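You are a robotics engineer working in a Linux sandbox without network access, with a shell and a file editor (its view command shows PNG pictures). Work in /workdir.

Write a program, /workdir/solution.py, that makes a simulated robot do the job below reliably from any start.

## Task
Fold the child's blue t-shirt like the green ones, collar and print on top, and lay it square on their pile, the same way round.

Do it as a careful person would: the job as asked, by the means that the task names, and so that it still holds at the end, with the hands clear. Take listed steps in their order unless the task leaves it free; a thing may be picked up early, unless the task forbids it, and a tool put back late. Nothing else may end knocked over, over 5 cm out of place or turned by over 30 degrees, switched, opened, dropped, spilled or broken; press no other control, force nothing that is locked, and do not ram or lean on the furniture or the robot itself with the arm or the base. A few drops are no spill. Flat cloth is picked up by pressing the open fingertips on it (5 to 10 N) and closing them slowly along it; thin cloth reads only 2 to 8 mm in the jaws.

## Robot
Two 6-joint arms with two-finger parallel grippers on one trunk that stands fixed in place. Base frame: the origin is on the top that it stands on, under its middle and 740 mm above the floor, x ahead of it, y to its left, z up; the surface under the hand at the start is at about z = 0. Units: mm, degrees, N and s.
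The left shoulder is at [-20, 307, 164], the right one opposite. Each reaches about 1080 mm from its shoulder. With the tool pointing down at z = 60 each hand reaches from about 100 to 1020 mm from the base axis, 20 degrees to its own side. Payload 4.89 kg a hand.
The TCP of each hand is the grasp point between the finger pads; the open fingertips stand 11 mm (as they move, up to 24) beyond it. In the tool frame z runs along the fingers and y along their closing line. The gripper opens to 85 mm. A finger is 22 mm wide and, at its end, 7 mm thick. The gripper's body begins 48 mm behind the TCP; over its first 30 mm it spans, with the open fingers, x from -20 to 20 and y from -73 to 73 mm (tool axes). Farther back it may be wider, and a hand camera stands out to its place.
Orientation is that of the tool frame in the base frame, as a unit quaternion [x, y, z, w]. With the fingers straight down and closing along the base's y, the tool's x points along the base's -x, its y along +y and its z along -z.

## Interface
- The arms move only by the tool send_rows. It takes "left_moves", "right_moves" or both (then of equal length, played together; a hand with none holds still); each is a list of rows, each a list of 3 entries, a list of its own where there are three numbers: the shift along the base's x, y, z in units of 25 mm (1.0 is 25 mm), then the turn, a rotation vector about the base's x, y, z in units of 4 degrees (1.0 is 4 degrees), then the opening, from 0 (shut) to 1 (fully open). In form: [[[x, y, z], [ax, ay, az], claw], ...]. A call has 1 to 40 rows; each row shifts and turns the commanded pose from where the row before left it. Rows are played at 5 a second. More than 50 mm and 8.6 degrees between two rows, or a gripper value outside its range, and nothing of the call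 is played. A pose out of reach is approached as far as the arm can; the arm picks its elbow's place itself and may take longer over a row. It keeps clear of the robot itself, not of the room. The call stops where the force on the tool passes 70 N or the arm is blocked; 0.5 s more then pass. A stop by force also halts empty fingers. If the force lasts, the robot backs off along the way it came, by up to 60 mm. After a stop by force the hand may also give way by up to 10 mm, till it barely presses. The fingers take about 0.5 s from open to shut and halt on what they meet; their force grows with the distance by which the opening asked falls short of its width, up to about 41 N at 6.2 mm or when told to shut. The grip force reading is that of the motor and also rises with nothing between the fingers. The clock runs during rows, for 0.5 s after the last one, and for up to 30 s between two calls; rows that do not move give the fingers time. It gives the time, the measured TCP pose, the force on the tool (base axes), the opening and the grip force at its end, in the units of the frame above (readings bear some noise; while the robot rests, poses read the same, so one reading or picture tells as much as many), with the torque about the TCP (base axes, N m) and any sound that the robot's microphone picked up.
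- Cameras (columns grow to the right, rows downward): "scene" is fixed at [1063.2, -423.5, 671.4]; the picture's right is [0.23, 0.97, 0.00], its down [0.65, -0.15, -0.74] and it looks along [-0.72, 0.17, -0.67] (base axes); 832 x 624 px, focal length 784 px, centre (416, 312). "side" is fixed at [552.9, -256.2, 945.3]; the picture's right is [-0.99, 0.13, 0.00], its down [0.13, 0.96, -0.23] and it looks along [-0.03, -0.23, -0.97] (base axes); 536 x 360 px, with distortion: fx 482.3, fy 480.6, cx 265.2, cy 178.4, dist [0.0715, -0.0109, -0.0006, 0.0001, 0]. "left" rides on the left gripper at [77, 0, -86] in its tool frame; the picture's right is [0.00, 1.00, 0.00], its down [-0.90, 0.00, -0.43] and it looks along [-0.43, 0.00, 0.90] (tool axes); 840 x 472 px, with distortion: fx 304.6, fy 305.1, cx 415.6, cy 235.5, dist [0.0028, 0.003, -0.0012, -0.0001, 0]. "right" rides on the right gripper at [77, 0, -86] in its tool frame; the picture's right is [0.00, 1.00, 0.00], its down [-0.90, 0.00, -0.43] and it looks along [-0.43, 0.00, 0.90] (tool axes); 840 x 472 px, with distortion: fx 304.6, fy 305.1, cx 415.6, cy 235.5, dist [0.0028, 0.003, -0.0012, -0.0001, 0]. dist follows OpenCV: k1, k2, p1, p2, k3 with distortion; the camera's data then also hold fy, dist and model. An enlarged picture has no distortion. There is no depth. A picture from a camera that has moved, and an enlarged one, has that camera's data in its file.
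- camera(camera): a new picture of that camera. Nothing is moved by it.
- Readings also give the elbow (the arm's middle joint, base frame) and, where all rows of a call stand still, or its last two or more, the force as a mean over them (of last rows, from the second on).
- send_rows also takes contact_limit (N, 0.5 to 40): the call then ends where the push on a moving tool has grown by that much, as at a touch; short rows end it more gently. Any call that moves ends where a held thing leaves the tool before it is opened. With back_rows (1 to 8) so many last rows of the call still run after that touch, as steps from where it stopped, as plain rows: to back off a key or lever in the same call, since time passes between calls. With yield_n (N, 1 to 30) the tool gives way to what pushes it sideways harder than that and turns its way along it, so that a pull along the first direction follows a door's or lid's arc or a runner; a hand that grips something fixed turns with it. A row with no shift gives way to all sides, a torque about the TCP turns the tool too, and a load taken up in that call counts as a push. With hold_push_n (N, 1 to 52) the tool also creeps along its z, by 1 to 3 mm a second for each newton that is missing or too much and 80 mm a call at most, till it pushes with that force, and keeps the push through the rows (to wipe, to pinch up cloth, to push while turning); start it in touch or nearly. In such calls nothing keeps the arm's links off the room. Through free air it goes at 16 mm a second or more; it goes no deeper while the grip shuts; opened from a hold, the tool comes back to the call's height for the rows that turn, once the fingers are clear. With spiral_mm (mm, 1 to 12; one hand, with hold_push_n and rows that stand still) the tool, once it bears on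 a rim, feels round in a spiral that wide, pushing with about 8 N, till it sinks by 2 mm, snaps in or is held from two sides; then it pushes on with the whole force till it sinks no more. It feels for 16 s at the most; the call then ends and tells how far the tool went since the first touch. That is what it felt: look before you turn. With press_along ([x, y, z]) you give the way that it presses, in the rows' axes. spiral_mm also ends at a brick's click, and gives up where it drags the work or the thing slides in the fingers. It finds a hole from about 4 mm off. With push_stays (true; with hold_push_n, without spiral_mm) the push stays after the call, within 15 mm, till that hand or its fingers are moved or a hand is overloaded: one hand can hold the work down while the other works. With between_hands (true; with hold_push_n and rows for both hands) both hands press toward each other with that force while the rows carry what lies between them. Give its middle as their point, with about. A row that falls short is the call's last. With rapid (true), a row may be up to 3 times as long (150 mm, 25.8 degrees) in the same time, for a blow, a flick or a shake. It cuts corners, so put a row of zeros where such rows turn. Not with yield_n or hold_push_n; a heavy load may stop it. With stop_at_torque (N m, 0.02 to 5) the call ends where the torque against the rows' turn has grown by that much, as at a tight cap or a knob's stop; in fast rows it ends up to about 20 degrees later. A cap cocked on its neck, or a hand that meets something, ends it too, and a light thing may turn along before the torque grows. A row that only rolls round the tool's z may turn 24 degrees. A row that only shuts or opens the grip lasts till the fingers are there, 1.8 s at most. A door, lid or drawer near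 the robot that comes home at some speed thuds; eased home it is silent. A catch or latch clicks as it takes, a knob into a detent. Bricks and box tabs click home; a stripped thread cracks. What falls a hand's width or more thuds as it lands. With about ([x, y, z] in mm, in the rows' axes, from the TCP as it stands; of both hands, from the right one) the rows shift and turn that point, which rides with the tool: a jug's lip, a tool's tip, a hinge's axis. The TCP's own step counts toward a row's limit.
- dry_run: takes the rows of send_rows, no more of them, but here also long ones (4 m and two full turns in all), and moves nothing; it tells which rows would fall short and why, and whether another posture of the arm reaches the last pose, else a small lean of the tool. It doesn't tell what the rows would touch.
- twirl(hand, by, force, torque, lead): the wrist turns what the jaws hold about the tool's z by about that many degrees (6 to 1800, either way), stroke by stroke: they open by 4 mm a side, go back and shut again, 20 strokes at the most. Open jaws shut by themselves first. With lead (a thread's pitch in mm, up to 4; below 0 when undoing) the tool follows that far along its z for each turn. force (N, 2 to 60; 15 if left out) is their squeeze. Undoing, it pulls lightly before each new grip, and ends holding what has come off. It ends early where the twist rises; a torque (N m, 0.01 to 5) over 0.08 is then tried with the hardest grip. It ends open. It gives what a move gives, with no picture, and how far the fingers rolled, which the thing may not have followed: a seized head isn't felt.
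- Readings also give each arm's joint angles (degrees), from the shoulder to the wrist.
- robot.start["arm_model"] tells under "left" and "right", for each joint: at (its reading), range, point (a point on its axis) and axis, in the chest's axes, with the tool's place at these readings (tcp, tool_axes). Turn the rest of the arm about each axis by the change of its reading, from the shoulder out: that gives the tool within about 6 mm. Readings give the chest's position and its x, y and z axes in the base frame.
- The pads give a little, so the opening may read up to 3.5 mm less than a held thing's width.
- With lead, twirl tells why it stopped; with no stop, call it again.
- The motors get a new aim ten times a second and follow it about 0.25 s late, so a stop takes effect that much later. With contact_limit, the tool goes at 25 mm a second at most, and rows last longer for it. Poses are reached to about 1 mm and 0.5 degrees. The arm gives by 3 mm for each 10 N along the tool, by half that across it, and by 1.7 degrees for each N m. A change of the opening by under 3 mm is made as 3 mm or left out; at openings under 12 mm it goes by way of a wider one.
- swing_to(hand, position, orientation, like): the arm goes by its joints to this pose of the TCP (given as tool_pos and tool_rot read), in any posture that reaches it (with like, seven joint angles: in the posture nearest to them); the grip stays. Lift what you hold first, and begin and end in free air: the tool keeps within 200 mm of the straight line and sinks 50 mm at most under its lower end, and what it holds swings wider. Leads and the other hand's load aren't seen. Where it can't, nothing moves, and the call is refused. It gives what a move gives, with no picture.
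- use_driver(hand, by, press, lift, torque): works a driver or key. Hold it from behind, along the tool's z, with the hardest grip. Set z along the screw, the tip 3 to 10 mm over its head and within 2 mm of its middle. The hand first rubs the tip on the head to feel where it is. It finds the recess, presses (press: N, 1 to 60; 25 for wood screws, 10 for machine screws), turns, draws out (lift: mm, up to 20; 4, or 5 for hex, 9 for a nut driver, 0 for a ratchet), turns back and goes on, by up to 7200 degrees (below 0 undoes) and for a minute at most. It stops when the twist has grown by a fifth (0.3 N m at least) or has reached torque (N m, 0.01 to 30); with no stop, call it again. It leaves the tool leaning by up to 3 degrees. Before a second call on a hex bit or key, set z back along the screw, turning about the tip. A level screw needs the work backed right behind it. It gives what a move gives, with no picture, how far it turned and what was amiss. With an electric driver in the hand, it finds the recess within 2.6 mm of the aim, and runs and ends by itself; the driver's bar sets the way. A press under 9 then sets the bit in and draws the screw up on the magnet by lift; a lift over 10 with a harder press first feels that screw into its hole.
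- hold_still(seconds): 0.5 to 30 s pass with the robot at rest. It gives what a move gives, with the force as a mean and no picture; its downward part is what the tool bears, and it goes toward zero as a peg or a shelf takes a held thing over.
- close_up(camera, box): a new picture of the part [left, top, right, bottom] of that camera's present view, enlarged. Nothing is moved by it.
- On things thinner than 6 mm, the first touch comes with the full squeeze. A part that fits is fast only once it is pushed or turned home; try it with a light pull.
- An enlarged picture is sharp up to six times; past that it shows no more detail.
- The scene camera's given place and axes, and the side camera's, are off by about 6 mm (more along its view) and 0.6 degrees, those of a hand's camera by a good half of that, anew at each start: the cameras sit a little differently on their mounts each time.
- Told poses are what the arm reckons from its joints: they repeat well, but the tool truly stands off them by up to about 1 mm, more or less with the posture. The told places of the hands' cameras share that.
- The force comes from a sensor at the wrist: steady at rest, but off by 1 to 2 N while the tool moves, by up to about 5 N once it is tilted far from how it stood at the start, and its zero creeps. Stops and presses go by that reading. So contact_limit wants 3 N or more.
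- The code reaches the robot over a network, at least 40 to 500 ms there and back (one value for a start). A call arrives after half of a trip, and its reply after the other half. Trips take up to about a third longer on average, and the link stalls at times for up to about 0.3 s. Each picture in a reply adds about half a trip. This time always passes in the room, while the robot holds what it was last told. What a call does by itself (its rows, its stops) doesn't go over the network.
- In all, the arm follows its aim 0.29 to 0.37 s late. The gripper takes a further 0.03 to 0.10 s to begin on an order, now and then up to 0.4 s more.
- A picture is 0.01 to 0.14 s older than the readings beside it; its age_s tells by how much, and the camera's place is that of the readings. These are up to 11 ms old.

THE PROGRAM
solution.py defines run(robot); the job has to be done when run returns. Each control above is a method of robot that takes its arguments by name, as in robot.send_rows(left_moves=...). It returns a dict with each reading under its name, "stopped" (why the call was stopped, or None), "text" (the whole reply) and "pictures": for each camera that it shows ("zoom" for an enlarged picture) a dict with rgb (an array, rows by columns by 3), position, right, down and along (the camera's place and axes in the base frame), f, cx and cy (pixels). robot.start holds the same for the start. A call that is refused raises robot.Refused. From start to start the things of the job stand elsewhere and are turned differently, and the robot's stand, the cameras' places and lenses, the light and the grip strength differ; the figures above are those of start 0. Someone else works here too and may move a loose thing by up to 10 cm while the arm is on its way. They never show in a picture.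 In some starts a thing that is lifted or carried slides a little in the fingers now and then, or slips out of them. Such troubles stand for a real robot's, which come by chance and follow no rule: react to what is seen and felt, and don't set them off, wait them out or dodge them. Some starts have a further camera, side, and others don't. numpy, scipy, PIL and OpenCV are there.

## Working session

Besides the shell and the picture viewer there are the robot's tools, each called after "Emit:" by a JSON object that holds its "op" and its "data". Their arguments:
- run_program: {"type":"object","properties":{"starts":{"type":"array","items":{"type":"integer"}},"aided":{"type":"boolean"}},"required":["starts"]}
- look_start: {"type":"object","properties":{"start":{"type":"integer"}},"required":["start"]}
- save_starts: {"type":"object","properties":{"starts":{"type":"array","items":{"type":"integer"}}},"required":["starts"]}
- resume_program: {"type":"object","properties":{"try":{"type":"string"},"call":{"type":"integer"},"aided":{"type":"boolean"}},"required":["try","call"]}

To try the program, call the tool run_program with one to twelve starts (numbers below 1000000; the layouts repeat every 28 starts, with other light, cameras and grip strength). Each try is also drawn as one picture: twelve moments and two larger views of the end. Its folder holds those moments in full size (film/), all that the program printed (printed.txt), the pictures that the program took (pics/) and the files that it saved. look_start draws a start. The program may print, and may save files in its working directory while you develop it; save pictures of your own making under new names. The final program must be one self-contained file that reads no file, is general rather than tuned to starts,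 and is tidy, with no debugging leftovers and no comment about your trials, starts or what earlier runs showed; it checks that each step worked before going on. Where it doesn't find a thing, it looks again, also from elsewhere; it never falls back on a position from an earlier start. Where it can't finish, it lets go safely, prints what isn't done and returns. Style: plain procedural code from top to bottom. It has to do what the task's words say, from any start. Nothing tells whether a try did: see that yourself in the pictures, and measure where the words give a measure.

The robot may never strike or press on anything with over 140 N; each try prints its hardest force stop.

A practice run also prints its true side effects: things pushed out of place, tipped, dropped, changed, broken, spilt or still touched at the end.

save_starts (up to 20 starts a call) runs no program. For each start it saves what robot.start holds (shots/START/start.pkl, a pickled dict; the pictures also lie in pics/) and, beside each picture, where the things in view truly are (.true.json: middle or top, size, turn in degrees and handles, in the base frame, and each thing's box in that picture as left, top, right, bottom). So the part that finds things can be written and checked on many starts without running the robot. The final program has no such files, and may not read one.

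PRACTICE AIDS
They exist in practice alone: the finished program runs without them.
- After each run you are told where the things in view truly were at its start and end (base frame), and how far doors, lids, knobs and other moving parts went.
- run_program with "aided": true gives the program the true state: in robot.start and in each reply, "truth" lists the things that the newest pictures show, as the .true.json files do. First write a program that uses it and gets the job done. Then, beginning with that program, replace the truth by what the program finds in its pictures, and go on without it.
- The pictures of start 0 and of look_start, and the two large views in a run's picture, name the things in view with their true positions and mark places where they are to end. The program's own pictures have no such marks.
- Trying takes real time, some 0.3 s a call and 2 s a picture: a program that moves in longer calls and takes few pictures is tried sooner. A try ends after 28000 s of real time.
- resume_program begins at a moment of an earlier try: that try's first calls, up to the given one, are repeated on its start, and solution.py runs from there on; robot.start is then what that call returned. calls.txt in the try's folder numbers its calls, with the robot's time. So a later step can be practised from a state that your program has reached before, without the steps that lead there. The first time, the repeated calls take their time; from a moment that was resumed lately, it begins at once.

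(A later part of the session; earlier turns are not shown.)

```bash
cd /workdir; cat src/e_steps.py
```

```text
# ---------------------------------------------------------------- the steps of the job

def sleeve_plan(sleeves, site, tries):
    """Lift the shirt by its sleeves and lay it down hem first, face down."""
    tips = np.array([tip for tip, _ in sleeves])
    raised = PILE_HEIGHT * site.draped
    turn = wrap(site.angle - 90 - angle_of(tips[1] - tips[0]))
    laid = frame(place(site, 0, site.lead), site.angle)
    halfway = frame((tips.mean(0) + place(laid, 0, -75)) / 2, site.angle - turn / 2)
    jobs = []
    for side, (tip, inward) in zip((-1, 1), sleeves):
        turns = (0, -30, 30, -60, 60, 90)
        spot, _ = on_one_level([(tip + (depth + 4 * tries) * toward(inward), inward + turn)
                                for depth in (17, 23, 29) for turn in turns], 44)
        twist = wrap(site.angle + 90 * side - inward - turn) + turn
        way = [(spot, 130, UPRIGHT, 0), (place(halfway, side * 135, 0), 290, UPRIGHT, twist / 2),
               (place(laid, side * 170, -75), 365, UPRIGHT, twist)]
        way += [(place(laid, side * 214, along), z, UPRIGHT, twist)
                for along, z in ((-75, 365), (-60, 276), (-5, 191 + raised / 2), (155, 36 + raised), (235, 12 + raised))]
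        jobs.append(grip(spot, inward, 44, 10, way, turns))
    return plan_grips(*jobs)


def hem_plan(hem, site, crease, tries):
    """Lift the hem till the shirt's top tips over its crease, then draw the shirt out flat.

    With no crease given, the whole shirt is lifted and laid down anew, collar first.
    """
    start = measure(site, hem.origin)[1]
    if crease is None:
        raised = PILE_HEIGHT * site.draped
        course = [(start + 120, 280), (290, 440 + raised), (385, 440 + raised), (375, 395 + raised),
                  (305, 312 + 0.7 * raised), (75, 70), (35, 35), (10, 8)]
    else:
        raised, length = under_cloth(place(site, 0, crease)), crease - start
        course = [(crease - back * length, up * length + share * raised)
                  for back, up, share in ((0.6, 0.77, 0.5), (0.32, 0.95, 0.8), (0.21, 1.07, 0.8), (0.57, 0.85, 0.5))]
        course += [(start - 30, 120), (75, 70), (35, 35), (10, 8)]
    jobs = []
    for side in (-1, 1):
        spot = place(hem, side * (hem.width / 2 - 19), 11 + 4 * tries)
        way = [(spot, 60, UPRIGHT, 0)]
        for step, (along, z) in enumerate(course[:2] + course[1:]):
            point = place(site, side * (hem.width / 2 - (22 if step < 2 else 4)), along)
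            way.append((point, z + (z < 100) * ground(point, 25), UPRIGHT, wrap(site.angle - hem.angle)))
        jobs.append(grip(spot, hem.angle, 28 + 5 * tries, 4, way))
    return plan_grips(*jobs)


def choose_site(sleeves, tries):
    """The best site to which the arms can bring these sleeves, with the plan for that."""
    sites = sorted(map(site_for, (-75, -60, -15, 0, 15, 60, 75)), key=lambda site: -site.merit)
    choices, refused = [], []
    while (sites or choices) and len(refused) < 5:
        while sites and sites[0].merit + 15 > max((merit for merit, _, _ in choices), default=-np.inf):
            plan, merit = sleeve_plan(sleeves, sites[0], tries)
            choices.append((sites[0].merit + merit, sites.pop(0), plan))
        choices.sort(key=lambda choice: -choice[0])
        _, site, plan = choices.pop(0)
        if hover(plan) and in_reach(plan):
            return site, plan
        refused.append((site, plan))
    return refused[0]


def open_out(seen, site):
    """Open the shirt out by its sleeves. Gives the site on which it was laid."""
    for tries in range(4):
        sleeves = site and sleeves_of_spread(seen, site) or sleeves_of_heap(seen)
        if not sleeves:
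            raise Unfinished("the shirt's sleeves are not to be found")
        chosen, plan = choose_site(sleeves, tries)
        note("site", chosen.origin, chosen.angle, chosen.merit, chosen.draped, chosen.lead)  #D
        if pinch(plan, seen):
            now.draped = chosen.draped
            lay_out(plan)
            return chosen
        seen = look_at_shirt(seen.points.mean(0), 12)
    raise Unfinished("the shirt's sleeves could not be picked up")


def spread_shirt(near):
    """Get the shirt to lie flat on its face. Gives its site and the last look at it."""
    site, seen = None, look_at_shirt(near, 12)
    for _ in range(3):
        site, laid, misses = open_out(seen, site), 0, 0
        while True:
            seen = look_at_shirt(place(site, 0, 230 if laid else 290), 5)
            if laid and lies_flat(seen, site):
                return site, seen
            hem = hem_of(seen, site)
            if hem is None or laid == 3 or misses == 4:
                break
            crease = np.percentile(measure(site, seen.points)[1], 99)
            plan, _ = hem_plan(hem, site, None if laid else crease, misses)
            if pinch(plan, seen):
                lay_out(plan)
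                laid, misses = laid + 1, 0
            else:
                misses += 1
    raise Unfinished("the shirt could not be spread flat")


def flap_grip(body, side, points, half_width, tries):
    """Take the flap by the outermost of these points and lay it over the fold line."""
    outward, opening = side * body.across, 28 + 5 * tries
    points = points[outside(now.table, points) < 0]
    points = points[points @ outward > (points @ outward).max() - 20]
    choices = []
    for turn, slant in itertools.product((0, 90), (0, -25, 25)):
        direction = toward(angle_of(outward) + slant)
        choices.append((farthest(points, direction) - (10 + 4 * tries) * direction, angle_of(outward) + turn))
    spot, closing = on_one_level(choices, opening)
    across, along = measure(body, spot)
    line = place(body, side * half_width, along)
    low, high = under_cloth(spot), under_cloth(line)
    radius = np.hypot(side * across - half_width, high - low) - 4
    end = line - (radius - 10) * outward
    landing = max(under_cloth(end), ground(end, 25)) + 16
    way = [(line + (spot - line) * np.cos(arc) if arc < np.pi / 2 else line + (line - end) * np.cos(arc),
            0.85 * radius * np.sin(arc) + np.interp(arc, [0, np.pi / 2, np.pi], [low + 4, high + 7, landing]),
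            40 * arc / np.pi * outward, 0) for arc in np.radians([35, 70, 105, 140, 180])]
    return grip(spot, closing, opening, 4, way, turns=(0, -25, 25))


def fold_side(body, seen, side):
    """Fold in all that lies beyond the fold line on one side. Gives the body's axes and the last look."""
    for tries in range(5):
        across, along = measure(body, seen.points)
        jobs = []
        for zone, half_width in ((np.abs(along - 28) < 5, now.pile.width / 2 - 4),
                                 (along > 235, now.pile.width / 2 - 2 - 5 * now.draped)):
            beyond = (side * across[zone]).max() - half_width if zone.any() else 0
            note("beyond", side, beyond)  #D
            if beyond > 22 + 4 * now.draped:
                jobs.append(flap_grip(body, side, seen.points[zone], half_width, tries))
        if not jobs:
            return body, seen
        plan, _ = plan_grips(*jobs)
        if pinch(plan, seen):
            finish_fold(plan, carry(plan, pace=25))
        before, seen = seen, look_at_shirt(place(body, 0, 230), 7)
        body = follow(body, before, seen, -side)
        note("body", body.origin, body.angle)  #D
    raise Unfinished("a side of the shirt could not be folded in")


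def half_plan(points, body, draw, tries):
    """Lay the hem on the shoulders, so that the shirt gets the pile's length.

    To draw the shirt off the pile on the way, the hem is first lifted straight up.
    """
    line = body.length - now.pile.length - 7
    across, along = measure(body, points)
    lower = np.percentile(across[along < 60], [1, 99])
    shift = shoulders_of(points, body)[0] - lower.mean()
    jobs = []
    for side, edge in zip((-1, 1), lower):
        offset = edge - side * 24
        start = edge_at(points, body, offset, -1) + 15 + 4 * tries
        spot, end = place(body, offset, start), place(body, offset + shift, 2 * line - start)
        landing = ground(end - draw * body.along, 70 if draw else 25) + 20
        way = [(spot + (end - spot) * (1 - np.cos(arc)) / 2 - draw * body.along,
                0.8 * (line - start) * np.sin(arc) + np.interp(arc, [0, np.pi], [6, landing]),
                -35 * arc / np.pi * body.along, 0) for arc in np.radians(np.arange(15, 181, 15))]
        if draw:
            way = [(spot + 10 * body.along, z, UPRIGHT, 0) for z in (60, 125, 190, 250, 205)] + way[5:]
        jobs.append(grip(spot, body.angle, 32 + 5 * tries, 5, way))
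    return plan_grips(*jobs, fittings=5)


def fold_in_half(axes, seen):
    """Fold the strip across. Gives the last look."""
    for tries in range(4):
        body = body_of(seen, axes)
        note("strip", body.origin, body.angle, body.length)  #D
        if body.length < 300:
            return seen
        draw = 170 * now.draped
        plan, _ = half_plan(seen.points, body, draw, tries)
        if pinch(plan, seen):
            top = np.argmax(plan["left"][:, 2]) + 1 if draw else 1
            kept = not draw or carry(plan, 1, top, 25)
            if draw and kept:
                points = glance(BLUE, 8 + under_cloth(GRID)).points
                planned = shoulders_of(seen.points, body) - [0, draw]
                error = shoulders_of(points[np.abs(measure(body, points)[0]) < 150], body) - planned
                note("drawn", error)  #D
                for way in plan.values():
                    way[top:, :2] += np.outer(np.linspace(0, 1, len(way) - top),
                                              place(body, *error.clip(-70, 70)) - body.origin)
            finish_fold(plan, kept and carry(plan, top, pace=35))
        seen = look_at_shirt(place(axes, 0, 300 - draw), 15)
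    raise Unfinished("the shirt could not be folded in half")


def packet_of(seen, collar_angle):
    """Axes in the middle of the folded shirt's fold, pointing to its collar, with its width and length."""
    box = rectangle(seen.points, collar_angle)
    across, along = measure(box, seen.points)
    left, right = np.percentile(across[np.abs(along - along.min() - 40) < 20], [0.5, 99.5])
    ends = [place(box, u, edge_at(seen.points, box, u, -1)) for u in (left + 25, right - 25)]
    packet = frame(np.mean(ends, 0), angle_of(ends[1] - ends[0]) + 90)
    packet.width, packet.length = right - left, box.length
    note("packet", packet.origin, packet.angle, packet.width, packet.length, box.angle, box.width, area(seen.mask))  #D
    return packet


def turnover_plan(packet, offsets, tries):
    """Lift the folded shirt by its fold, at these places across it, and lay it on the pile with its other side up.

    It hangs free on the way and is laid down collar first.
    """
    drop, depth = packet.length - 14, 15 + 4 * tries
    goal = frame(place(now.pile, 0, packet.length / 2 + 3), now.pile.angle + 180)
    turn = wrap(goal.angle - packet.angle)
    course = drop * np.array([(-0.08, 1.15), (-0.08, 0.95), (0.02, 0.92), (0.14, 0.87), (0.26, 0.79), (0.38, 0.69),
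                              (0.5, 0.58), (0.62, 0.46), (0.74, 0.34), (0.86, 0.22), (0.94, 0.14), (1, 0.09)])
    jobs = []
    for offset in offsets:
        way = [(place(packet, offset, along), z + under_cloth(place(packet, offset, along)), UPRIGHT, 0)
               for along, z in ((18, 30), (26, 60), (45, 105), (70, 150), (95, 195))]
        for share in np.linspace(0, 1, 16):
            middle = (1 - share) * place(packet, 0, 130) + share * place(goal, 0, course[0, 0])
            way.append((place(frame(middle, packet.angle + share * turn), offset, 0),
                        PILE_HEIGHT + drop + 42, -12 * share * goal.along, share * turn))
        way += [(place(goal, offset, along), PILE_HEIGHT + z, -(15 + 35 * along / drop) * goal.along, turn)
                for along, z in course]
        jobs.append(grip(place(packet, offset, depth), packet.angle, 2 * depth + 10, 10, way))
    return plan_grips(*jobs, fittings=0)


def follow_pile(plan, first):
    """If the pile is seen to have moved, move the rest of the plan with it."""
    old, new = now.pile, pile_of(glance(GREEN, PILE_TOP))
    note("pile now", new and (new.origin, new.angle, new.width, new.length))  #D
    if new and abs(new.width - old.width) + abs(new.length - old.length) < 25 and np.linalg.norm(new.origin - old.origin) > 15:
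        for way in plan.values():
            way[first:, :2] = place(new, *measure(old, way[first:, :2]))
            way[first:, 3] += wrap(new.angle - old.angle)
        now.pile = new


def look_on_pile():
    return look(BLUE, now.pile.origin, PILE_HEIGHT + 14)


def lay_on_pile(axes, seen):
    """Bring the folded shirt onto the pile, with both hands where they have room. Gives its width."""
    for tries in range(4):
        packet = packet_of(seen, axes.angle)
        plan, merit = turnover_plan(packet, np.array([-1, 1]) * (packet.width / 2 - 26), tries)
        if merit < 9 or not (hover(plan) and in_reach(plan)):
            plan, _ = turnover_plan(packet, [0], tries)
        if pinch(plan, seen):
            heights = next(iter(plan.values()))[:, 2]
            descent = np.flatnonzero(heights == heights.max())[-1] + 1
            if carry(plan, 1, descent, 35):
                follow_pile(plan, descent)
                if not carry(plan, descent, pace=25):
                    put_down(plan, backward=False)
                release(plan)
                return packet.width
            finish_fold(plan, False)
        seen = look_at_shirt(seen.points.mean(0), 15)
    raise Unfinished("the folded shirt could not be picked up")


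def pulls_to_square(seen, width):
    """For each corner of the shirt on the pile: its edge, the way outward, and the pull that it needs."""
    across, along = measure(now.pile, seen.points)
    middle = (along.max() + along.min()) / 2
    pulls = []
    for side, end in itertools.product((-1, 1), (-1, 1)):
        level = middle + (60 if end > 0 else -80)
        edge = (side * across[np.abs(along - level) < 8]).max(initial=-width)
        outward = side * now.pile.across
        pull = max(width / 2 - edge, 0) * outward + end * max(-end * middle, 0) * now.pile.along
        pulls.append((place(now.pile, side * edge, level), outward, pull))
    note("pulls", [np.linalg.norm(pull) for _, _, pull in pulls], middle)  #D
    return pulls


def square_up(width):
    """Draw out each corner of the shirt that lies short of the pile's. Gives the last look."""
    seen = look_on_pile()
    for tries in range(5):
        edge, outward, pull = max(pulls_to_square(seen, width), key=lambda entry: np.linalg.norm(entry[2]))
        if not 10 + 1.5 * tries < np.linalg.norm(pull) < 130:
            break
        spot = edge - 10 * outward
        way = [(spot + 0.1 * pull, PILE_HEIGHT + 16, -10 * outward, 0),
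               (spot + pull + 2 * outward, PILE_HEIGHT + 16, -40 * outward, 0)]
        plan, _ = plan_grips(grip(spot, angle_of(outward), 28, 12, way, turns=(0, -25, 25, 90)))
        if pinch(plan, seen):
            carry(plan, pace=15)
            release(plan)
        seen = look_on_pile()
    return seen


def check_result(seen):
    across, along = measure(now.pile, seen.points)
    beyond = np.r_[np.array([across.max(), -across.min()]) - now.pile.width / 2,
                   np.array([along.max(), -along.min()]) - now.pile.length / 2]
    note("beyond the pile", beyond, area(seen.mask), len(seen.print))  #D
    if len(seen.print) < 100 or measure(now.pile, seen.print)[1].mean() > 30:
        raise Unfinished("the shirt does not lie with its print on top as the green ones do")
    if beyond.max() > 15 or beyond.min() < -25:
        raise Unfinished("the shirt does not lie square on the pile")


def find_things():
    """Find the table and the pile. Gives the rough place of the blue shirt."""
    view = survey(0.0)
    now.table = fit_table(view)
    note("table", now.table.origin, now.table.angle, now.table.width, now.table.length)  #D
    found = {}
    for colour in (GREEN, BLUE):
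        mask = garment(view, colour)
        found[colour] = GRID[mask].mean(0) if area(mask) > 3000 else np.array([250.0, 0])
    now.pile = look_at_pile(found[GREEN])
    return found[BLUE]


def run(robot):
    robot = logged(robot)  #D
    now.robot, now.reply, now.draped = robot, robot.start, False
    now.pose = {hand: read_pose(hand, OPEN) for hand in HANDS}
    try:
        site, seen = spread_shirt(find_things())
        body, seen = fold_side(body_of(seen, site), seen, -1)
        body, seen = fold_side(body, seen, 1)
        seen = fold_in_half(body, seen)
        width = lay_on_pile(body, seen)
        check_result(square_up(min(width + 4, now.pile.width)))
    except (Unfinished, robot.Refused) as reason:
        print("Not done: %s." % reason)
    let_go()
```

```bash
cd /workdir; cat src/b_see.py src/c_shape.py src/z_dev.py
```

```text
# ---------------------------------------------------------------- seeing

CELL = 2.0
GRID = np.stack(np.meshgrid(np.arange(-150, 1000, CELL), np.arange(-900, 800, CELL), indexing="ij"), -1)
UNSEEN, OTHER, TABLE, BLUE, GREEN, PRINT = range(6)
PILE_HEIGHT = 42.0
PILE_TOP = PILE_HEIGHT - 8
ROUNDED_EDGES = 8.0


def project(picture, points):
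    """Pixels of points in the base frame (not a number where out of sight), and their depth."""
    ray = points - picture["position"]
    depth = ray @ picture["along"]
    x, y = [ray @ picture[axis] / np.where(depth > 20, depth, np.nan) for axis in ("right", "down")]
    k1, k2, p1, p2, k3 = picture.get("dist", np.zeros(5))
    r2 = x * x + y * y
    stretch = np.where(r2 < 4, 1 + k1 * r2 + k2 * r2 ** 2 + k3 * r2 ** 3, np.nan)
    x, y = (x * stretch + 2 * p1 * x * y + p2 * (r2 + 2 * x * x),
            y * stretch + 2 * p2 * x * y + p1 * (r2 + 2 * y * y))
    return np.stack([picture["cx"] + picture["f"] * x, picture["cy"] + picture.get("fy", picture["f"]) * y], -1), depth


def disc(radius):
    return cv2.getStructuringElement(cv2.MORPH_ELLIPSE, (2 * int(radius) + 1,) * 2)


def grown(mask, radius):
    return cv2.dilate(mask.astype(np.uint8), disc(radius)) > 0


def shrunk(mask, radius):
    return ~grown(~mask, radius)


def classify(picture):
    """A label for each pixel, by its colour next to that of the smooth, bright table."""
    log = np.log(cv2.GaussianBlur(picture["rgb"].astype(np.float32), (0, 0), 0.9) + 4)
    light = log.mean(2)
    rough = cv2.blur(np.hypot(cv2.Sobel(light, -1, 1, 0), cv2.Sobel(light, -1, 0, 1)) / 8, (7, 7))
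    tint = log[..., [0, 2]] - log[..., 1:2]
    plain = (rough < np.percentile(rough, 45)) & (np.abs(tint).max(2) < 0.22)
    plain &= light >= np.percentile(light[plain], 60)
    light = light - np.median(light[plain])
    red, blue = np.moveaxis(tint - np.median(tint[plain], 0), 2, 0)
    labels = np.full(light.shape, OTHER, np.uint8)
    labels[(np.maximum(np.abs(red), np.abs(blue)) < 0.06) & (light > -0.7) & (rough < 0.03)] = TABLE
    labels[(red - blue > 0.13) & (red > -0.03) & (light > -0.45) | (red > 0.4) & (light > -0.9)] = PRINT
    labels[(red < -0.08) & (blue < -0.2) & (light > -1.7)] = GREEN
    labels[(blue - red > 0.28) & (blue > 0.05) & (light > -1.7)] = BLUE
    fingers = light < -1.35
    fingers[:int(picture["cy"]) + 40] = False
    labels[grown(grown(shrunk(fingers, 3), 3), 14) & (labels != BLUE) & (labels != GREEN)] = UNSEEN
    return labels


def hide_robot(labels, picture, hand):
    """Mark as unseen what the arms and the mast cover in the picture of this hand."""
    shapes = [part(arm_shape(arm, now.pose[arm][None])[0], slice(5 if arm == hand else None)) for arm in HANDS]
    for starts, ends, radii in [(s[0], e[0], r) for s, e, r in shapes] + [MAST]:
        for start, end, radius in zip(starts, ends, radii):
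            points = np.linspace(start, end, 2 + int(np.linalg.norm(end - start) / 20))
            points = points[points[:, 2] > 0.7 * radius]
            for point, pixel, depth in zip(points, *project(picture, points)):
                if depth > radius and np.isfinite(pixel).all():
                    size = picture["f"] * (radius + 6) * np.linalg.norm(point - picture["position"]) / depth ** 2
                    cv2.circle(labels, tuple(int(v) for v in pixel), int(size), UNSEEN, -1)


def ground(points, margin=0.0):
    """The height of what lies under the points: the table or, within the margin of it, the pile."""
    return PILE_HEIGHT * (outside(now.pile, points) < margin)


def under_cloth(points):
    """The height at which spread cloth lies; draped over the pile it slopes down from the pile's edges."""
    return now.draped * PILE_HEIGHT * np.clip(1 - outside(now.pile, points) / 60, 0, 1)


def top_view(hand, height):
    """A new picture of this hand's camera as a map of labels, for things at this height."""
    picture = now.robot.camera(camera=hand)["pictures"][hand]
    labels = classify(picture)
    hide_robot(labels, picture, hand)
    pixels = project(picture, np.dstack([GRID, np.broadcast_to(height, GRID.shape[:2])]))[0]
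    pixels = np.nan_to_num(pixels, nan=-9).astype(np.float32)
    view = cv2.remap(labels, pixels[..., 0], pixels[..., 1], cv2.INTER_NEAREST)
    keep(picture, hand, height, view)  #D
    return view


def merged(first, second):
    return np.where(first == UNSEEN, second, first)


def largest(mask):
    parts, count = ndimage.label(mask)
    return parts == 1 + np.argmax(np.bincount(parts.ravel())[1:]) if count else mask


def garment(view, colour):
    """The cells of the largest thing of this colour on the table, with its print."""
    cloth = (view == colour) & (outside(now.table, GRID) < 90)
    cloth = largest(grown(shrunk(cloth, 1), 1))
    prints, _ = ndimage.label(grown(view == PRINT, 4) & (outside(now.table, GRID) < -5))
    own, others = [np.bincount(prints[mask], minlength=prints.max() + 1)
                   for mask in (cloth, view == (GREEN if colour == BLUE else BLUE))]
    touching = (own > 8 * others)[prints] & (prints > 0) & (view == PRINT) & grown(cloth, 25)
    return largest(ndimage.binary_fill_holes(shrunk(grown(cloth | grown(touching, 2), 3), 3)))


def area(mask):
    return mask.sum() * CELL ** 2


def rectangle(points, near_angle):
    """The least rectangle round the points, its length lying nearest to this angle."""
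    middle, size, angle = cv2.minAreaRect(points.astype(np.float32))
    quarters = int(np.round(wrap(near_angle - angle) / 90))
    box = frame(middle, wrap(angle + 90 * quarters))
    box.length, box.width = size[::-1] if quarters % 2 else size
    return box


def fit_table(view):
    """The rectangle that takes in the most table and the least floor."""
    view, points = view[::3, ::3], GRID[::3, ::3]
    votes = np.where(view == TABLE, 1.0, np.where(view == OTHER, -1.0, 0.0))
    votes[(view == GREEN) | (view == PRINT)] = -0.2
    votes[np.linalg.norm(points - [200, 0], axis=-1) < 150] = 1
    points, votes = points[votes != 0], votes[votes != 0]
    step, half, best = 6.0, 220, None
    for angle in np.arange(0, 90, 0.75):
        axes = frame((200, 0), angle)
        across, along = [np.round(v / step).astype(int) + half for v in measure(axes, points)]
        sums = np.bincount(across * 2 * half + along, votes, 4 * half ** 2).reshape(2 * half, -1)
        low, high = [half - 20, half - 20], [half + 20, half + 20]
        for k in (0, 1) * 3:
            strip = 0.01 + (sums[low[0]:high[0]].sum(0) if k else sums[:, low[1]:high[1]].sum(1))
            high[k] = half + 1 + np.argmax(np.cumsum(strip[half:]))
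            low[k] = half - 1 - np.argmax(np.cumsum(strip[half - 1::-1]))
        score = sums[low[0]:high[0], low[1]:high[1]].sum()
        if best is None or score > best[0]:
            table = frame(place(axes, *((np.add(low, high) - 1) / 2 - half) * step), angle)
            table.width, table.length = np.subtract(high, low) * step
            best = score, table
    return best[1]


def camera_pose(spot, height, yaw=0.0, tilt=25.0):
    """The pose at which a hand's camera stands over the spot; at a tilt of 25 it looks straight down."""
    return np.r_[spot + 23 * toward(yaw), height, yaw, -tilt * toward(yaw), OPEN]


def survey(height):
    """A map of all that lies before the robot, seen by both hands."""
    view = np.zeros(GRID.shape[:2], np.uint8)
    for x, tilt in ((480, 25), (560, 0)):
        travel({hand: eased(hand, [camera_pose(np.array([x, y]), 430, tilt=tilt)])[0][0]
                for hand, y in zip(HANDS, (230, -330))})
        for hand in HANDS:
            view = merged(view, top_view(hand, height))
    return view


def view_from(spot, height, yaw=0.0):
    """The map that the better placed hand sees from over the spot."""
    choices = []
    for hand in HANDS:
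        (pose,), (lean,) = eased(hand, [camera_pose(spot, 380, yaw)])
        score = min(arm_room(hand, pose[None])[0], 14) - lean + 0.02 * SIDE[hand] * spot[1]
        choices.append((score, hand, pose))
    _, hand, pose = max(choices, key=lambda choice: choice[0])
    travel({hand: pose})
    return top_view(hand, height)


def sighting(view, colour, height):
    mask = garment(view, colour)
    return SimpleNamespace(view=view, height=height, mask=mask, points=GRID[mask], print=GRID[mask & (view == PRINT)])


def glance(colour, height):
    """What the two hands see of a garment from where they are."""
    return sighting(merged(*[top_view(hand, height) for hand in HANDS]), colour, height)


def look(colour, near, height):
    """Look at a garment from above, and from further places till its whole outline is seen."""
    for _ in range(4):
        view = np.zeros(GRID.shape[:2], np.uint8)
        for offset in ((40, 0), (200, 0), (-90, 0)):
            view = merged(view, view_from(near + offset, height))
            seen = sighting(view, colour, height)
            if area(seen.mask) < 8000 or np.linalg.norm(seen.points.mean(0) - near) > 130:
                break
            if area(grown(seen.mask, 3) & (view == UNSEEN) & (from_feet(GRID) > 25)) < 150 or offset[0] < 0:
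                return seen
        if area(seen.mask) < 8000:
            seen = sighting(survey(height), colour, height)
        if area(seen.mask) >= 4000:
            near = seen.points.mean(0)
    raise Unfinished("the %s is not to be seen" % ("blue shirt" if colour == BLUE else "pile of green shirts"))


def pile_of(seen):
    """The pile's rectangle, with 'along' pointing to its collar, away from its print."""
    if len(seen.print) < 100:
        return None
    pile = rectangle(seen.points, angle_of(seen.points.mean(0) - seen.print.mean(0)))
    pile.width, pile.length = pile.width + ROUNDED_EDGES, pile.length + ROUNDED_EDGES
    return pile


def look_at_pile(near):
    for shift in (0, 60, -60):
        pile = pile_of(look(GREEN, near + [shift, 0], PILE_TOP))
        if pile:
            note("pile", pile.origin, pile.angle, pile.width, pile.length)  #D
            return pile
    raise Unfinished("the print on the pile is not to be seen")


def look_at_shirt(near, thickness):
    """Look at the blue shirt, and at the pile too if bare table shows where that was."""
    seen = look(BLUE, near, thickness + under_cloth(GRID))
    if area((seen.view == TABLE) & (outside(now.pile, GRID) < -40)) > 600:
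        now.pile = look_at_pile(now.pile.origin)
    return seen

# ---------------------------------------------------------------- the shirt's shape

HALF_OUTLINE = np.array([(0, 0), (80, 0), (157, 0), (157, 130), (157, 255), (205, 258), (237, 325),
                         (135, 385), (50, 425), *itertools.product((0, 80), range(70, 400, 70))], float)
OUTLINE = np.vstack([HALF_OUTLINE, HALF_OUTLINE * [-1, 1]])


def farthest(points, direction, depth=3.0):
    """The middle of the points that lie farthest in a direction."""
    extent = points @ direction
    return points[extent > extent.max() - depth].mean(0)


def sleeves_of_heap(seen):
    """Tips and inward directions of the sleeves, left then right, where the heap fans out from its print."""
    if len(seen.print) < 40:
        return None
    apex = farthest(seen.print, unit(seen.print.mean(0) - seen.points.mean(0)), 30)
    rays = seen.points - apex
    distance = np.linalg.norm(rays, axis=1)
    bearing = wrap(angle_of(rays) - angle_of(rays.mean(0)))
    far = distance > 165
    if far.sum() < 100 or not 50 < np.ptp(bearing[far]) < 125:
        return None
    sleeves = []
    for side in (1, -1):
        lobe = far & (side * bearing > (side * bearing[far]).max() - 11)
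        if not 175 < distance[lobe].max() < 275:
            return None
        end = seen.points[lobe & (distance > distance[lobe].max() - 35)].mean(0)
        inward = unit(apex - end)
        sleeves.append((end - inward * ((end - seen.points[lobe]) @ inward).max(), angle_of(inward)))
    return sleeves


def sleeves_of_spread(seen, site):
    """The same for a shirt that lies roughly spread on its site."""
    upper = seen.points[measure(site, seen.points)[1] > 200]
    if len(upper) < 100:
        return None
    tips = [farthest(upper, side * site.across) for side in (-1, 1)]
    if np.linalg.norm(tips[1] - tips[0]) < 350:
        return None
    return [(tip, angle_of(upper[np.linalg.norm(upper - tip, axis=1) < 60].mean(0) - tip)) for tip in tips]


def hem_of(seen, site):
    """Axes in the middle of the hem, with its width, if the hem lies straight and free."""
    left, right = [farthest(seen.points, side * site.across - site.along, 2) for side in (-1, 1)]
    hem = frame((left + right) / 2, angle_of(right - left) + 90)
    hem.width = np.linalg.norm(right - left)
    across, along = measure(hem, seen.points)
    filled = ((np.abs(across) < hem.width / 2) & (along > 0) & (along < 100)).sum() * CELL ** 2 / (100 * hem.width + 1)
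    note("hem", hem.origin, hem.angle, hem.width, filled, along.min())  #D
    return hem if 255 < hem.width < 345 and filled > 0.85 and along.min() > -35 else None


def edge_at(points, axes, across, side=1):
    """How far along the axes the cloth reaches at this place across them (with side -1, backward)."""
    offsets, along = measure(axes, points)
    near = np.abs(offsets - across) < 6
    return side * (side * along[near]).max() if near.any() else np.nan


def shoulders_of(points, axes):
    """How far across the axes the middle of the shoulders lies, and how far along them the points of the neck."""
    across, along = measure(axes, points)
    middle = np.percentile(across[np.abs(along - along.max() + 85) < 25], [1, 99]).mean()
    return np.array([middle, np.mean([along[np.abs(across - middle - side * 50) < 22].max(initial=0) for side in (-1, 1)])])


def cloth_length(axes, across, along):
    """The length of cloth from the hem to this place, up and down the pile where it is draped."""
    line = place(axes, across, np.linspace(0, along, 60))
    return np.linalg.norm(np.diff(np.column_stack([line, 1.25 * under_cloth(line)]), axis=0), axis=1).sum()


def body_of(seen, site):
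    """Axes from the middle of the hem to that of the shoulders, with the length to the points of the neck."""
    hem = np.mean([farthest(seen.points, side * site.across - site.along, 2) for side in (-1, 1)], 0)
    along = (seen.points - hem) @ site.along
    body = frame(hem, angle_of(seen.points[along > 0.58 * along.max()].mean(0) - hem))
    body.length = cloth_length(body, 0, shoulders_of(seen.points, body)[1])
    return body


def follow(axes, before, after, side):
    """The axes, moved as the hem corner and the shoulder on this side have moved from one look to the next."""
    old, new = [np.array([farthest(seen.points, side * axes.across + slant * axes.along) for slant in (-1, 0.5)])
                for seen in (before, after)]
    old_axes, new_axes = [frame(marks.mean(0), angle_of(marks[1] - marks[0])) for marks in (old, new)]
    return frame(place(new_axes, *measure(old_axes, axes.origin)), axes.angle + wrap(new_axes.angle - old_axes.angle))


def lies_flat(seen, site):
    """Whether the shirt lies on its face at its full length, with both shoulders and sleeves out."""
    hem = hem_of(seen, site)
    if hem is None or len(seen.print) > 40:
        return False
    body = body_of(seen, site)
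    across = measure(body, seen.points)[0]
    shoulders = [cloth_length(body, offset, edge_at(seen.points, body, offset)) for offset in (-110, 110)]
    note("spread", body.origin, body.angle, body.length, shoulders, across.min(), across.max(), area(seen.mask))  #D
    return (body.length > 402 and np.min(shoulders) > 376 - 6 * now.draped
            and hem.width > 280 and min(-across.min(), across.max()) > 170)


def site_for(angle):
    """The best place to spread the shirt with its collar pointing at this angle: axes at the hem, with a merit.

    Where the table is too small, the shirt's upper half is draped over the pile.
    The shirt is first laid farther along, by the site's lead, and then drawn back.
    """
    middles = np.stack(np.meshgrid(np.arange(250, 520, 5.0), np.arange(-200, 201, 5.0)), -1).reshape(-1, 2)
    axes = frame(-235 * toward(angle), angle)
    cloth = middles[:, None] + place(axes, *OUTLINE.T)
    from_pile, from_robot = outside(now.pile, cloth), from_feet(cloth).min(1)
    draped = from_pile.min(1) < -15
    first_laid = middles[:, None] + place(axes, np.array([-200, 200]), 410)
    on_table = ((10 - outside(now.table, cloth).max(1)).clip(max=45)
                - 0.15 * outside(now.table, first_laid).max(1).clip(0))
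    off_robot = 3 * (from_robot - 55).clip(max=0) + 0.1 * from_robot.clip(max=90)
    off_pile = (0.3 * from_pile.min(1).clip(0, 50) + 0.3 * from_pile[:, np.abs(OUTLINE[:, 0]) > 200].min(1).clip(0, 70)
                + 0.5 * from_pile[:, OUTLINE[:, 1] < 100].min(1).clip(max=0))
    awkward = (0.02 * np.abs(middles[:, 0] - 390) + 0.0006 * middles[:, 1] ** 2 + 0.3 * abs(angle)
               + 0.08 * abs(wrap(now.pile.angle + 180 - angle))
               + draped * (0.5 * abs(angle) + 0.15 * (middles[:, 0] - 335).clip(0)))
    merit = on_table + off_robot + off_pile - awkward
    pick = np.argmax(merit)
    site = frame(middles[pick] + axes.origin, angle)
    site.merit, site.draped = merit[pick], bool(draped[pick])
    site.lead = next((lead for lead in (175, 160, 145, 130)
                      if outside(now.pile, place(site, np.array([-130, 130]), lead + 25)).min() > 30), 115)
    site.merit -= 0.1 * (175 - site.lead)
    return site



def _f(x):
    if isinstance(x, (list, tuple)): return "(" + " ".join(_f(v) for v in x) + ")"
    if isinstance(x, np.ndarray): return _f(x.tolist())
    if isinstance(x, (float, np.floating)): return "%.0f" % x if abs(x) > 9.5 else "%.1f" % x
    return str(x)
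def note(*a):
    with open("log.txt", "a") as f: f.write(" ".join(_f(x) for x in a) + "\n")
COLS = np.array([(0,0,0),(70,70,70),(200,200,200),(220,120,40),(40,160,40),(60,220,255)], np.uint8)
def keep(picture, hand, height, view):
    import pickle, sys
    k = now.__dict__.setdefault("k", 0); now.k += 1
    fr = sys._getframe(2); names = []
    while fr and len(names) < 6: names.append(fr.f_code.co_name); fr = fr.f_back
    tag = names[0] if names[0] in ("survey", "still_there", "felt_pivot") else next((n for n in names if n not in ("view_from", "look", "look_at_shirt")), "x")
    pic = dict(picture); pic["rgb"] = cv2.imencode(".jpg", picture["rgb"], [1, 96])[1]
    pickle.dump(dict(pic=pic, hand=hand, pose=dict(now.pose), pile=now.pile, table=now.table, draped=now.draped, view=cv2.imencode(".png", view)[1],
                     height=float(np.min(height))), open("k_%03d_%s.pkl" % (k, tag), "wb"))
    note("  pic", k, tag, hand)
class logged:
    def __init__(s, robot): s.r = robot; s.start = robot.start; s.Refused = robot.Refused; s.n = 0
    def send_rows(s, **kw):
        import time; t = time.time(); r = s.r.send_rows(**kw); s.n += 1
        note("  #%d t=%.1f real %.0f" % (s.n, r["time"], time.time() - t), *[(h[0], r[h + "_tool_pos"], "w%.1f" % r[h + "_width"], "F", r[h + "_ft_force"], "off%.0f" % np.linalg.norm(read_pose(h, 0)[:3] - now.pose[h][:3])) for h in HANDS if h + "_moves" in kw], (r["stopped"] or "")[:110])
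        return r
    def camera(s, **kw):
        r = s.r.camera(**kw); s.n += 1
        for th in r.get("truth", []):
            if "blue" in th["name"]: note("   T", th["own_corners"] + [th["neck"]], "%.2f" % th["lies_open"], th["top_z"])
        return r
    def __getattr__(s, name): s.n += 1; return getattr(s.r, name)
```

```bash
cd /workdir; ls runs | tail -20; cat dev/sm.sh; cat dev/kv.py; cat dev/kk.py; cat dev/ends.py; cat dev/rs.py; cat exp/one.py; cat dev/mock2.py
```

```text
015_start7
015_start9
016_start17
017_start17
018_start17
019_start1011
019_start1015
019_start1017
019_start1022
019_start1023
019_start1028
020_start1022
021_start1022
022_start1022
023_start1010
023_start1019
023_start1024
023_start1033
023_start1043
023_start1051
#!/bin/bash
run=$1; shift
for s in "$@"; do echo == $s; awk '/^   T/{t=$(NF-1)"/"$NF; next} /^  #/{n=$1; if ($0 ~ /stopped/ && $0 !~ /changed by as much/) print substr($0,1,250); next} /^  pic/{k=$2; next} /^plan/{p=p" "$2; next} /^still/{if ($3>300) print; next} /^dry every/{next} {print substr($0,1,150), "  [k" k, n, t, (p? "plans" p:"") "]"; p=""}' runs/${run}_start$s/log.txt; done
"""kv.py RUN [starts...] [-a] [-r k1,k2]: contact sheet of ortho views kept by the program"""
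import sys; sys.path.insert(0,'/workdir/dev')
from t_see import *
def load(f):
    d=pickle.load(open(f,'rb')); d['pic']['rgb']=cv2.imdecode(d['pic']['rgb'],1); d['view']=cv2.imdecode(d['view'],0); return d
def ortho(p,c,half,z,n=380):
    xs=c[0]+np.linspace(half,-half,n); ys=c[1]+np.linspace(half,-half,n)
    G=np.stack(np.meshgrid(xs,ys,indexing='ij'),-1)
    q=np.nan_to_num(project(p,np.dstack([G,np.full((n,n),z)]))[0],nan=-9).astype(np.float32)
    im=cv2.remap(p['rgb'][...,::-1].copy(),q[...,0],q[...,1],1)
    return im,lambda P:(int(round((c[1]+half-P[1])/(2*half)*(n-1))),int(round((c[0]+half-P[0])/(2*half)*(n-1))))
def tile(f,n=380):
    d=load(f); now.table=d['table']; now.pile=d['pile']
    m=garment(d['view'],GREEN if f.endswith('look_at_pile.pkl') else BLUE)
    P=GRID[m] if m.any() else d['pic']['position'][None,:2]
    c=(P.min(0)+P.max(0))/2; half=max(190,np.ptp(P,axis=0).max()/2+45)
    im,to=ortho(d['pic'],c,half,d['height'],n)
    for cn in cv2.findContours(m.astype(np.uint8),0,1)[0]:
        for q in cn[::4,0]: cv2.circle(im,to(GRID[q[1],q[0]]),0,(0,0,255),-1)
    if d['pile'] is not None: b=d['pile']; cv2.polylines(im,[np.array([to(place(b,a*b.width/2,e*b.length/2)) for a,e in((1,1),(1,-1),(-1,-1),(-1,1))])],True,(255,0,255),1)
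    cv2.putText(im,f.split('start')[-1].replace('/k_',' ')[:-4][:26]+' %d,%d'%tuple(c),(3,13),0,.42,(0,0,0),3);cv2.putText(im,f.split('start')[-1].replace('/k_',' ')[:-4][:26]+' %d,%d'%tuple(c),(3,13),0,.42,(0,255,255),1)
    return im
def sheet(rows,out='/workdir/tmp/m.jpg'):
    w=max(len(r) for r in rows); z=rows[0][0]*0
    cv2.imwrite(out,np.vstack([np.hstack(r+[z]*(w-len(r))) for r in rows]),[1,88])
if __name__=='__main__':
    a=sys.argv[1:]; run=a[0]; starts=[x for x in a[1:] if x[0]!='-']
    dirs=[f'/workdir/runs/{run}_start{s}' for s in starts] or sorted(glob.glob(f'/workdir/runs/{run}_start*'))
    n=int(next((x[2:] for x in a if x[:2]=='-n'),270)); W=1900//n; rows=[]
    for d in dirs:
        fs=sorted(glob.glob(d+'/k_*.pkl'))
        fs=[f for f in fs if 'survey' not in f and ('-a' in a or not any(t in f for t in('still_there','look_at_pile','felt_pivot')))]
        for x in a:
            if x[:2]=='-l': fs=fs[-int(x[2:]):]
        t=[tile(f,n) for f in fs]
        rows+=[t[i:i+W] for i in range(0,len(t),W)]
    sheet(rows)
"""kk.py SIZE PERROW run:start:k,k,k ..."""
import sys; sys.path.insert(0,'/workdir/dev')
from kv import *
n=int(sys.argv[1]); W=int(sys.argv[2]); t=[]
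for a in sys.argv[3:]:
    run,s,ks=a.split(':')
    for k in ks.split(','): t.append(tile(glob.glob(f'/workdir/runs/{run}_start{s}/k_{int(k):03d}_*.pkl')[0],n))
sheet([t[i:i+W] for i in range(0,len(t),W)])
"""ends.py RUN starts: views on the pile"""
import sys; sys.path.insert(0,'/workdir/dev')
from kv import *
run=sys.argv[1]; t=[]; n=380
starts=[x for x in sys.argv[2:] if x[0]!='-'] or [d.split('start')[-1] for d in sorted(glob.glob(f'/workdir/runs/{run}_start*'))]
for s in starts:
    fs=sorted(glob.glob(f'/workdir/runs/{run}_start{s}/k_*look_on_pile.pkl'))
    for f in (fs if '-a' in sys.argv else fs[-1:]):
        k=load(f); b=k['pile']; p=k['pic']
        u=np.linspace(-150,150,n); G=place(b,*np.meshgrid(u,-u))
        q=np.nan_to_num(project(p,np.dstack([G,np.full((n,n),54)]))[0],nan=-9).astype(np.float32)
        im=cv2.remap(p['rgb'][...,::-1].copy(),q[...,0],q[...,1],cv2.INTER_CUBIC)
        im=np.clip(im*(190/np.percentile(im,85)),0,255).astype(np.uint8)
        for e,c in((0,(255,0,255)),(15,(0,255,255))):
            w,l=(189/2+e)*n/300,(229/2+e)*n/300; cv2.rectangle(im,(int(n/2-w),int(n/2-l)),(int(n/2+w),int(n/2+l)),c,1)
        cv2.putText(im,s+' '+f.split('k_')[1][:3],(5,18),0,.6,(0,0,255),2); t.append(im)
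sheet([t[i:i+5] for i in range(0,len(t),5)])
"""rs.py RUN START BODYFILE: build a solution for resume_program, with table, pile and site taken from that run's log"""
import sys,re,glob,pickle,numpy as np
run,start,body=sys.argv[1:4]
d=f'/workdir/runs/{run}_start{start}'
k=pickle.load(open(sorted(glob.glob(d+'/k_*.pkl'))[-1],'rb'))
L=[l for l in open(d+'/log.txt')]
num=lambda l:[float(x) for x in re.findall(r'-?\d+\.?\d*',l)]
site=num(next(l for l in L if l.startswith('site'))); hem=num(next(l for l in L if l.startswith('hem')))
src=''.join(open(f).read() for f in sorted(glob.glob('/workdir/src/[a-z]_*.py')))
box=lambda b:'_box(%r,%r,%r,%r)'%(b.origin.tolist(),float(b.angle),float(b.width),float(b.length))
src+=f'''
def _box(o,a,w,l):
    b=frame(o,a); b.width,b.length=w,l; return b
def snap(cams=("scene",)):
    for c in cams: now.robot.camera(camera=c)
def run(robot):
    robot=logged(robot)
    now.robot,now.reply,now.draped=robot,robot.start,{bool(k['draped'])}
    now.pose={{h:read_pose(h,OPEN if now.reply[h+"_width"]>60 else 0 if now.reply[h+"_width"]<14 else now.reply[h+"_width"]) for h in HANDS}}
    now.table={box(k['table'])}; now.pile={box(k['pile'])}
    site=frame({site[:2]},{site[2]}); site.draped=now.draped
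    hem=_box({hem[:2]},{hem[2]},{hem[3]},0)
'''+''.join('    '+l for l in open(body))
open('/workdir/solution.py','w').write(src); compile(src,'s','exec')
seen=look_at_shirt(np.array([367.,-61]),15)
packet=packet_of(seen,site.angle)
goal, drop, opening = laying_axes(now.pile), now.pile.length, 48
turn = wrap(goal.angle - packet.angle)
course = [(-20, 240), (-20, 198), (0, 192), (25, 182), (50, 165), (75, 143), (100, 119), (125, 95), (150, 70), (175, 45), (192, 28), (204, 18)]
spot=place(packet,0,20)
way = [(place(packet, 0, along), z, UPRIGHT, 0) for along, z in ((22, 30), (30, 60), (48, 105), (70, 150), (95, 195))]
for share in np.linspace(0, 1, 16):
    way.append(((1 - share) * place(packet, 0, 130) + share * place(goal, 0, -20), PILE_HEIGHT + 250, UPRIGHT, share * turn))
way += [(place(goal, 0, along), PILE_HEIGHT + z, -55 * np.clip(along / 204, 0, 1) * goal.along, turn) for along, z in course]
plan,_=plan_grips(grip(spot,packet.angle,opening,10,way))
if pinch(plan,seen):
    carry(plan,1,23,40); snap(("scene",))
    carry(plan,23,None,25)
    for w in plan.values(): w[0][6]=24
    release(plan)
    seen=look_on_pile(); snap(("scene",))
    try: check_result(seen)
    except Unfinished as e: print(e)
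    for side in (-1,1):
        across,along=measure(now.pile,seen.points)
        edge=(side*across[np.abs(along-62)<8]).max(); lack=now.pile.width/2-edge
        note("lack",side,lack)
        if lack<8: continue
        out=side*now.pile.across
        spot=place(now.pile,side*(edge-10),62)
        way=[(spot+2*out,PILE_HEIGHT+16,-10*out,0),(spot+(lack+0)*out,PILE_HEIGHT+16,-40*out,0)]
        plan,_=plan_grips(grip(spot,angle_of(out),28,12,way))
        if pinch(plan,seen):
            carry(plan,pace=15)
            for w in plan.values(): w[0][6]=22
            release(plan)
        seen=look_on_pile()
    snap(("scene",))
    try: check_result(seen)
    except Unfinished as e: print(e)
import sys; sys.path.insert(0,'/workdir/dev')
from t_see import *
from scipy.spatial.transform import Rotation as Rot
import sol
V='-v' in sys.argv
LOG=[]
def nt(*a):
    LOG.append(a)
    if V: print(' ',*[sol._f(x) for x in a])
sol.note=nt; sol.keep=lambda *a:0; sol.logged=lambda r:r
def layout(n):
    f=f'/workdir/tmp/lay{n}.pkl'
    if os.path.exists(f): return pickle.load(open(f,'rb'))
    m=n if glob.glob(f'/workdir/runs/00[67]_start{n}') else 20 if n==22 else 7
    pics=[geo.load(f) for f in sorted(glob.glob(f'/workdir/runs/00[67]_start{m}/pics/00[2356]_[lr]*.png'))]
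    v=np.zeros(GRID.shape[:2],np.uint8)
    for p in pics: v=merged(v,vw(p,0.))
    table=fit_table(v); b,g=truth(n)
    pile=frame(np.mean([x['centre'][:2] for x in g],0),g[-1]['yaw']+90) if g else frame((126,-210),144)
    pile.width,pile.length=185,224
    heap=None
    if n==2:
        now.table=table; p=min(pics,key=lambda p:np.linalg.norm(p['position'][:2]-b['centre'][:2]-np.array([60,0]))); s=seen_of(vw(p,12.)); heap=(s.points,s.print)
    r=dict(table=table,pile=pile,c=np.array(b['own_corners'])[2:,:2],heap=heap); pickle.dump(r,open(f,'wb')); return r
def ax(c): return frame(c.mean(0),angle_of(c[1]-c[0]))
def cells(p): return np.round((np.asarray(p)-[-150,-900])/2).astype(int)
def poly(v,pts,c): cv2.fillPoly(v,[cells(pts)[:,::-1].astype(np.int32)],int(c))
def sym(h): h=np.array(h,float); return np.vstack([h,h[::-1]*[-1,1]])
def rect(b): return [place(b,a*b.width/2,d*b.length/2) for a,d in((1,1),(1,-1),(-1,-1),(-1,1))]
def daisy(v,p): cv2.circle(v,tuple(int(x) for x in cells(p)[::-1]),18,PRINT,-1)
FULL=[(157,0),(157,255),(205,258),(240,325),(135,385),(50,430),(0,415)]; STRIP=[(87,0),(94,400),(50,430),(0,415)]
class R:
    class Refused(Exception): pass
    def __init__(s,n):
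        s.start=pickle.load(open(f'/workdir/shots/{n}/start.pkl','rb')); s.r=dict(s.start); s.L=layout(n); s.stage=0; s.rooms={}; s.rows=0; s.pics=0; s.prev=None
    def view(s):
        s.pics+=1
        v=np.full(GRID.shape[:2],OTHER,np.uint8); L=s.L; poly(v,rect(L['table']),TABLE); poly(v,rect(L['pile']),GREEN); daisy(v,place(L['pile'],0,-42))
        if s.stage==0:
            L2=layout(2)
            for pts,c in zip(L2['heap'],(BLUE,PRINT)):
                m=np.zeros(v.shape,bool); q=cells(place(ax(L['c']),*measure(ax(L2['c']),pts))); m[q[:,0],q[:,1]]=1; v[shrunk(grown(m,1),1)]=c
            return v
        site=s.site; P=lambda h:place(site,*np.array(h,float).T)
        if s.stage==1: poly(v,P(sym([(147,site.lead),(155,site.lead+190),(220,site.lead+220),(200,site.lead+255),(0,site.lead+255)])),BLUE); daisy(v,place(site,0,site.lead+230))
        if s.stage==2: poly(v,P(sym(FULL)),BLUE)
        if s.stage==3: poly(v,P(FULL+[(-u,w) for u,w in STRIP[::-1]]),BLUE)
        if s.stage==4: poly(v,P(sym([(87,20),(94,230),(50,260),(0,245)] if sol.now.pose['left'][6]==0 else STRIP)),BLUE)
        if s.stage==5: poly(v,P(sym([(92,200-170*site.draped),(92,428-170*site.draped)])),BLUE)
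        if s.stage>=6:
            b=L['pile']; w=[70 if s.stage<k else 92 for k in (7,8)]; poly(v,place(b,np.array([-92,92,w[0],-w[1]]),np.array([-112,-112,112,112])),BLUE); daisy(v,place(b,0,-22))
        return v
    def dry_run(s,**kw):
        assert all(len(v)<=40 for v in kw.values()); json.dumps(kw); return {'text':'every row is in reach'}
    def camera(s,**kw): return {'pictures':{'scene':None}}
    def send_rows(s,**kw):
        r=dict(s.r); fr=sys._getframe(2); who=fr.f_code.co_name
        for h in HANDS:
            rows=kw.get(h+'_moves')
            if not rows: continue
            assert 1<=len(rows)<=40; json.dumps(rows)
            if 'contact_limit' in kw: rows=rows[:-2]
            for d,a,g in rows:
                assert np.linalg.norm(d)<=2 and np.linalg.norm(a)*4<=8.6 and 0<=g<=1,(d,a,g,who)
                r[h+'_tool_pos']=(np.array(r[h+'_tool_pos'])+np.array(d)*25).round(2).tolist()
                r[h+'_tool_rot']=(Rot.from_rotvec(np.radians(np.array(a)*4))*Rot.from_quat(r[h+'_tool_rot'])).as_quat().tolist()
                r[h+'_width']=max(85*g,3)
            n=len(rows)
        if who=='release': s.stage+=1
        r['stopped']='touch' if 'contact_limit' in kw else None
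        s.rows+=n; r['time']+=0.6+0.2*n; s.r=r; r['left_ft_force']=r['right_ft_force']=[0,0,7 if 'hold_push_n' in kw else 0]; return r
_move=sol.move
def mv(ways,pace=45.,**o):
    r=now.robot; who=sys._getframe(1).f_code.co_name; k=len(next(iter(ways.values())))
    sm=sample({h:[now.pose[h],*ways.get(h,[now.pose[h]]*k)] for h in HANDS})
    key=(r.stage,'tr' if who=='travel' else 'op'); r.rooms[key]=min(r.rooms.get(key,99),rooms(sm).min())
    ok=_move(ways,pace,**o)
    if who=='release': r.stage+=1
    return ok
sol.move=mv
sol.top_view=lambda h,z: now.robot.view()
_sp=sol.spread_shirt; _lo=sol.lay_out
def lo(plan):
    now.robot.site=sys._getframe(1).f_locals.get('chosen') or now.robot.site; now.robot.__dict__.setdefault('op1',[(h[0],int(np.linalg.norm(w[0][4:6])),int(w[0][2])) for h,w in plan.items()]); return _lo(plan)
sol.lay_out=lo
if __name__=='__main__':
  layout(2)
  for n in [int(a) for a in sys.argv[1:] if a[0]!='-'] or range(28):
    r=R(n); LOG.clear(); t=time.process_time(); sol.run(r)
    print(n,'st',r.stage,'site',sol._f([r.site.origin,r.site.angle,int(r.site.draped),r.site.lead]),'T%.0f cpu%.0f pics%d'%(r.r['time'],time.process_time()-t,r.pics),'op',[int(r.rooms.get((k,'op'),99)) for k in range(8)],'tr',[int(r.rooms.get((k,'tr'),99)) for k in range(8)],'plans',[int(a[1]) for a in LOG if a[0]=='plan'][-8:],'hands',[len(a)-2 for a in LOG if a[0]=='plan'][-4:],'op1',r.op1,flush=True)
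```

```bash
cd /workdir; export OMP_NUM_THREADS=1 OPENBLAS_NUM_THREADS=1; bash dev/sm.sh 023 1051; python dev/kv.py 023 1051 -a -n310 -l18
```

```text
== 1051
table (-148 -378) 45 696 1620   [k3 #4 0.29/67 ]
pile (367 -20) -108 191 231   [k4 #7 0.29/67 ]
site (95 -50) 0.0 22 True 145   [k5 #11 0.29/67 plans 15]
hem (234 -28) -4.8 275 0.9 -2.7   [k9 #28 0.57/56 ]
hem (96 -58) -2.5 303 1.0 -1.9   [k12 #43 0.87/50 plans 13]
spread (96 -58) 0.8 437 (408 396) -233 233 128568   [k12 #43 0.87/50 ]
beyond -1 61   [k12 #43 0.87/50 ]
beyond -1 145   [k12 #43 0.87/50 ]
body (98 -49) -0.4   [k15 #54 0.69/63 plans 15]
beyond -1 -6.5   [k15 #54 0.69/63 ]
beyond -1 8.1   [k15 #54 0.69/63 ]
beyond 1 61   [k15 #54 0.69/63 ]
beyond 1 144   [k15 #54 0.69/63 ]
body (98 -60) 1.5   [k18 #66 0.51/68 plans 13]
beyond 1 -0.7   [k18 #66 0.51/68 ]
beyond 1 11   [k18 #66 0.51/68 ]
strip (90 -62) 2.1 435   [k18 #66 0.51/68 ]
drawn (1.2 131)   [k22 #75 0.43/277 plans 2.5]
strip (217 -55) -0.9 226   [k23 #80 0.28/79 ]
packet (215 -54) -0.8 183 223 -2.2 190 38608   [k23 #80 0.28/79 ]
packet (215 -54) 0.9 180 223 -2.2 189 38412   [k25 #90 0.28/79 plans -3.2 18]
pile now ((367 -7.4) -107 188 213)   [k28 #99 0.13/298 plans -8.1 18]
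pulls (39 0.0 55 9.4) 23   [k29 #104 0.22/122 ]
pulls (38 0.0 8.9 0.0) 6.3   [k31 #115 0.25/93 plans 16]
pulls (1.8 0.3 27 5.0) -0.3   [k33 #126 0.25/94 plans 18]
pulls (21 3.2 6.8 3.2) -3.2   [k35 #137 0.26/87 plans 16]
pulls (0.0 6.3 16 12) -6.3   [k37 #149 0.25/91 plans 18]
beyond the pile (12 16 -7.2 7.4) 38832 1067   [k39 #161 0.27/87 plans 16]
```

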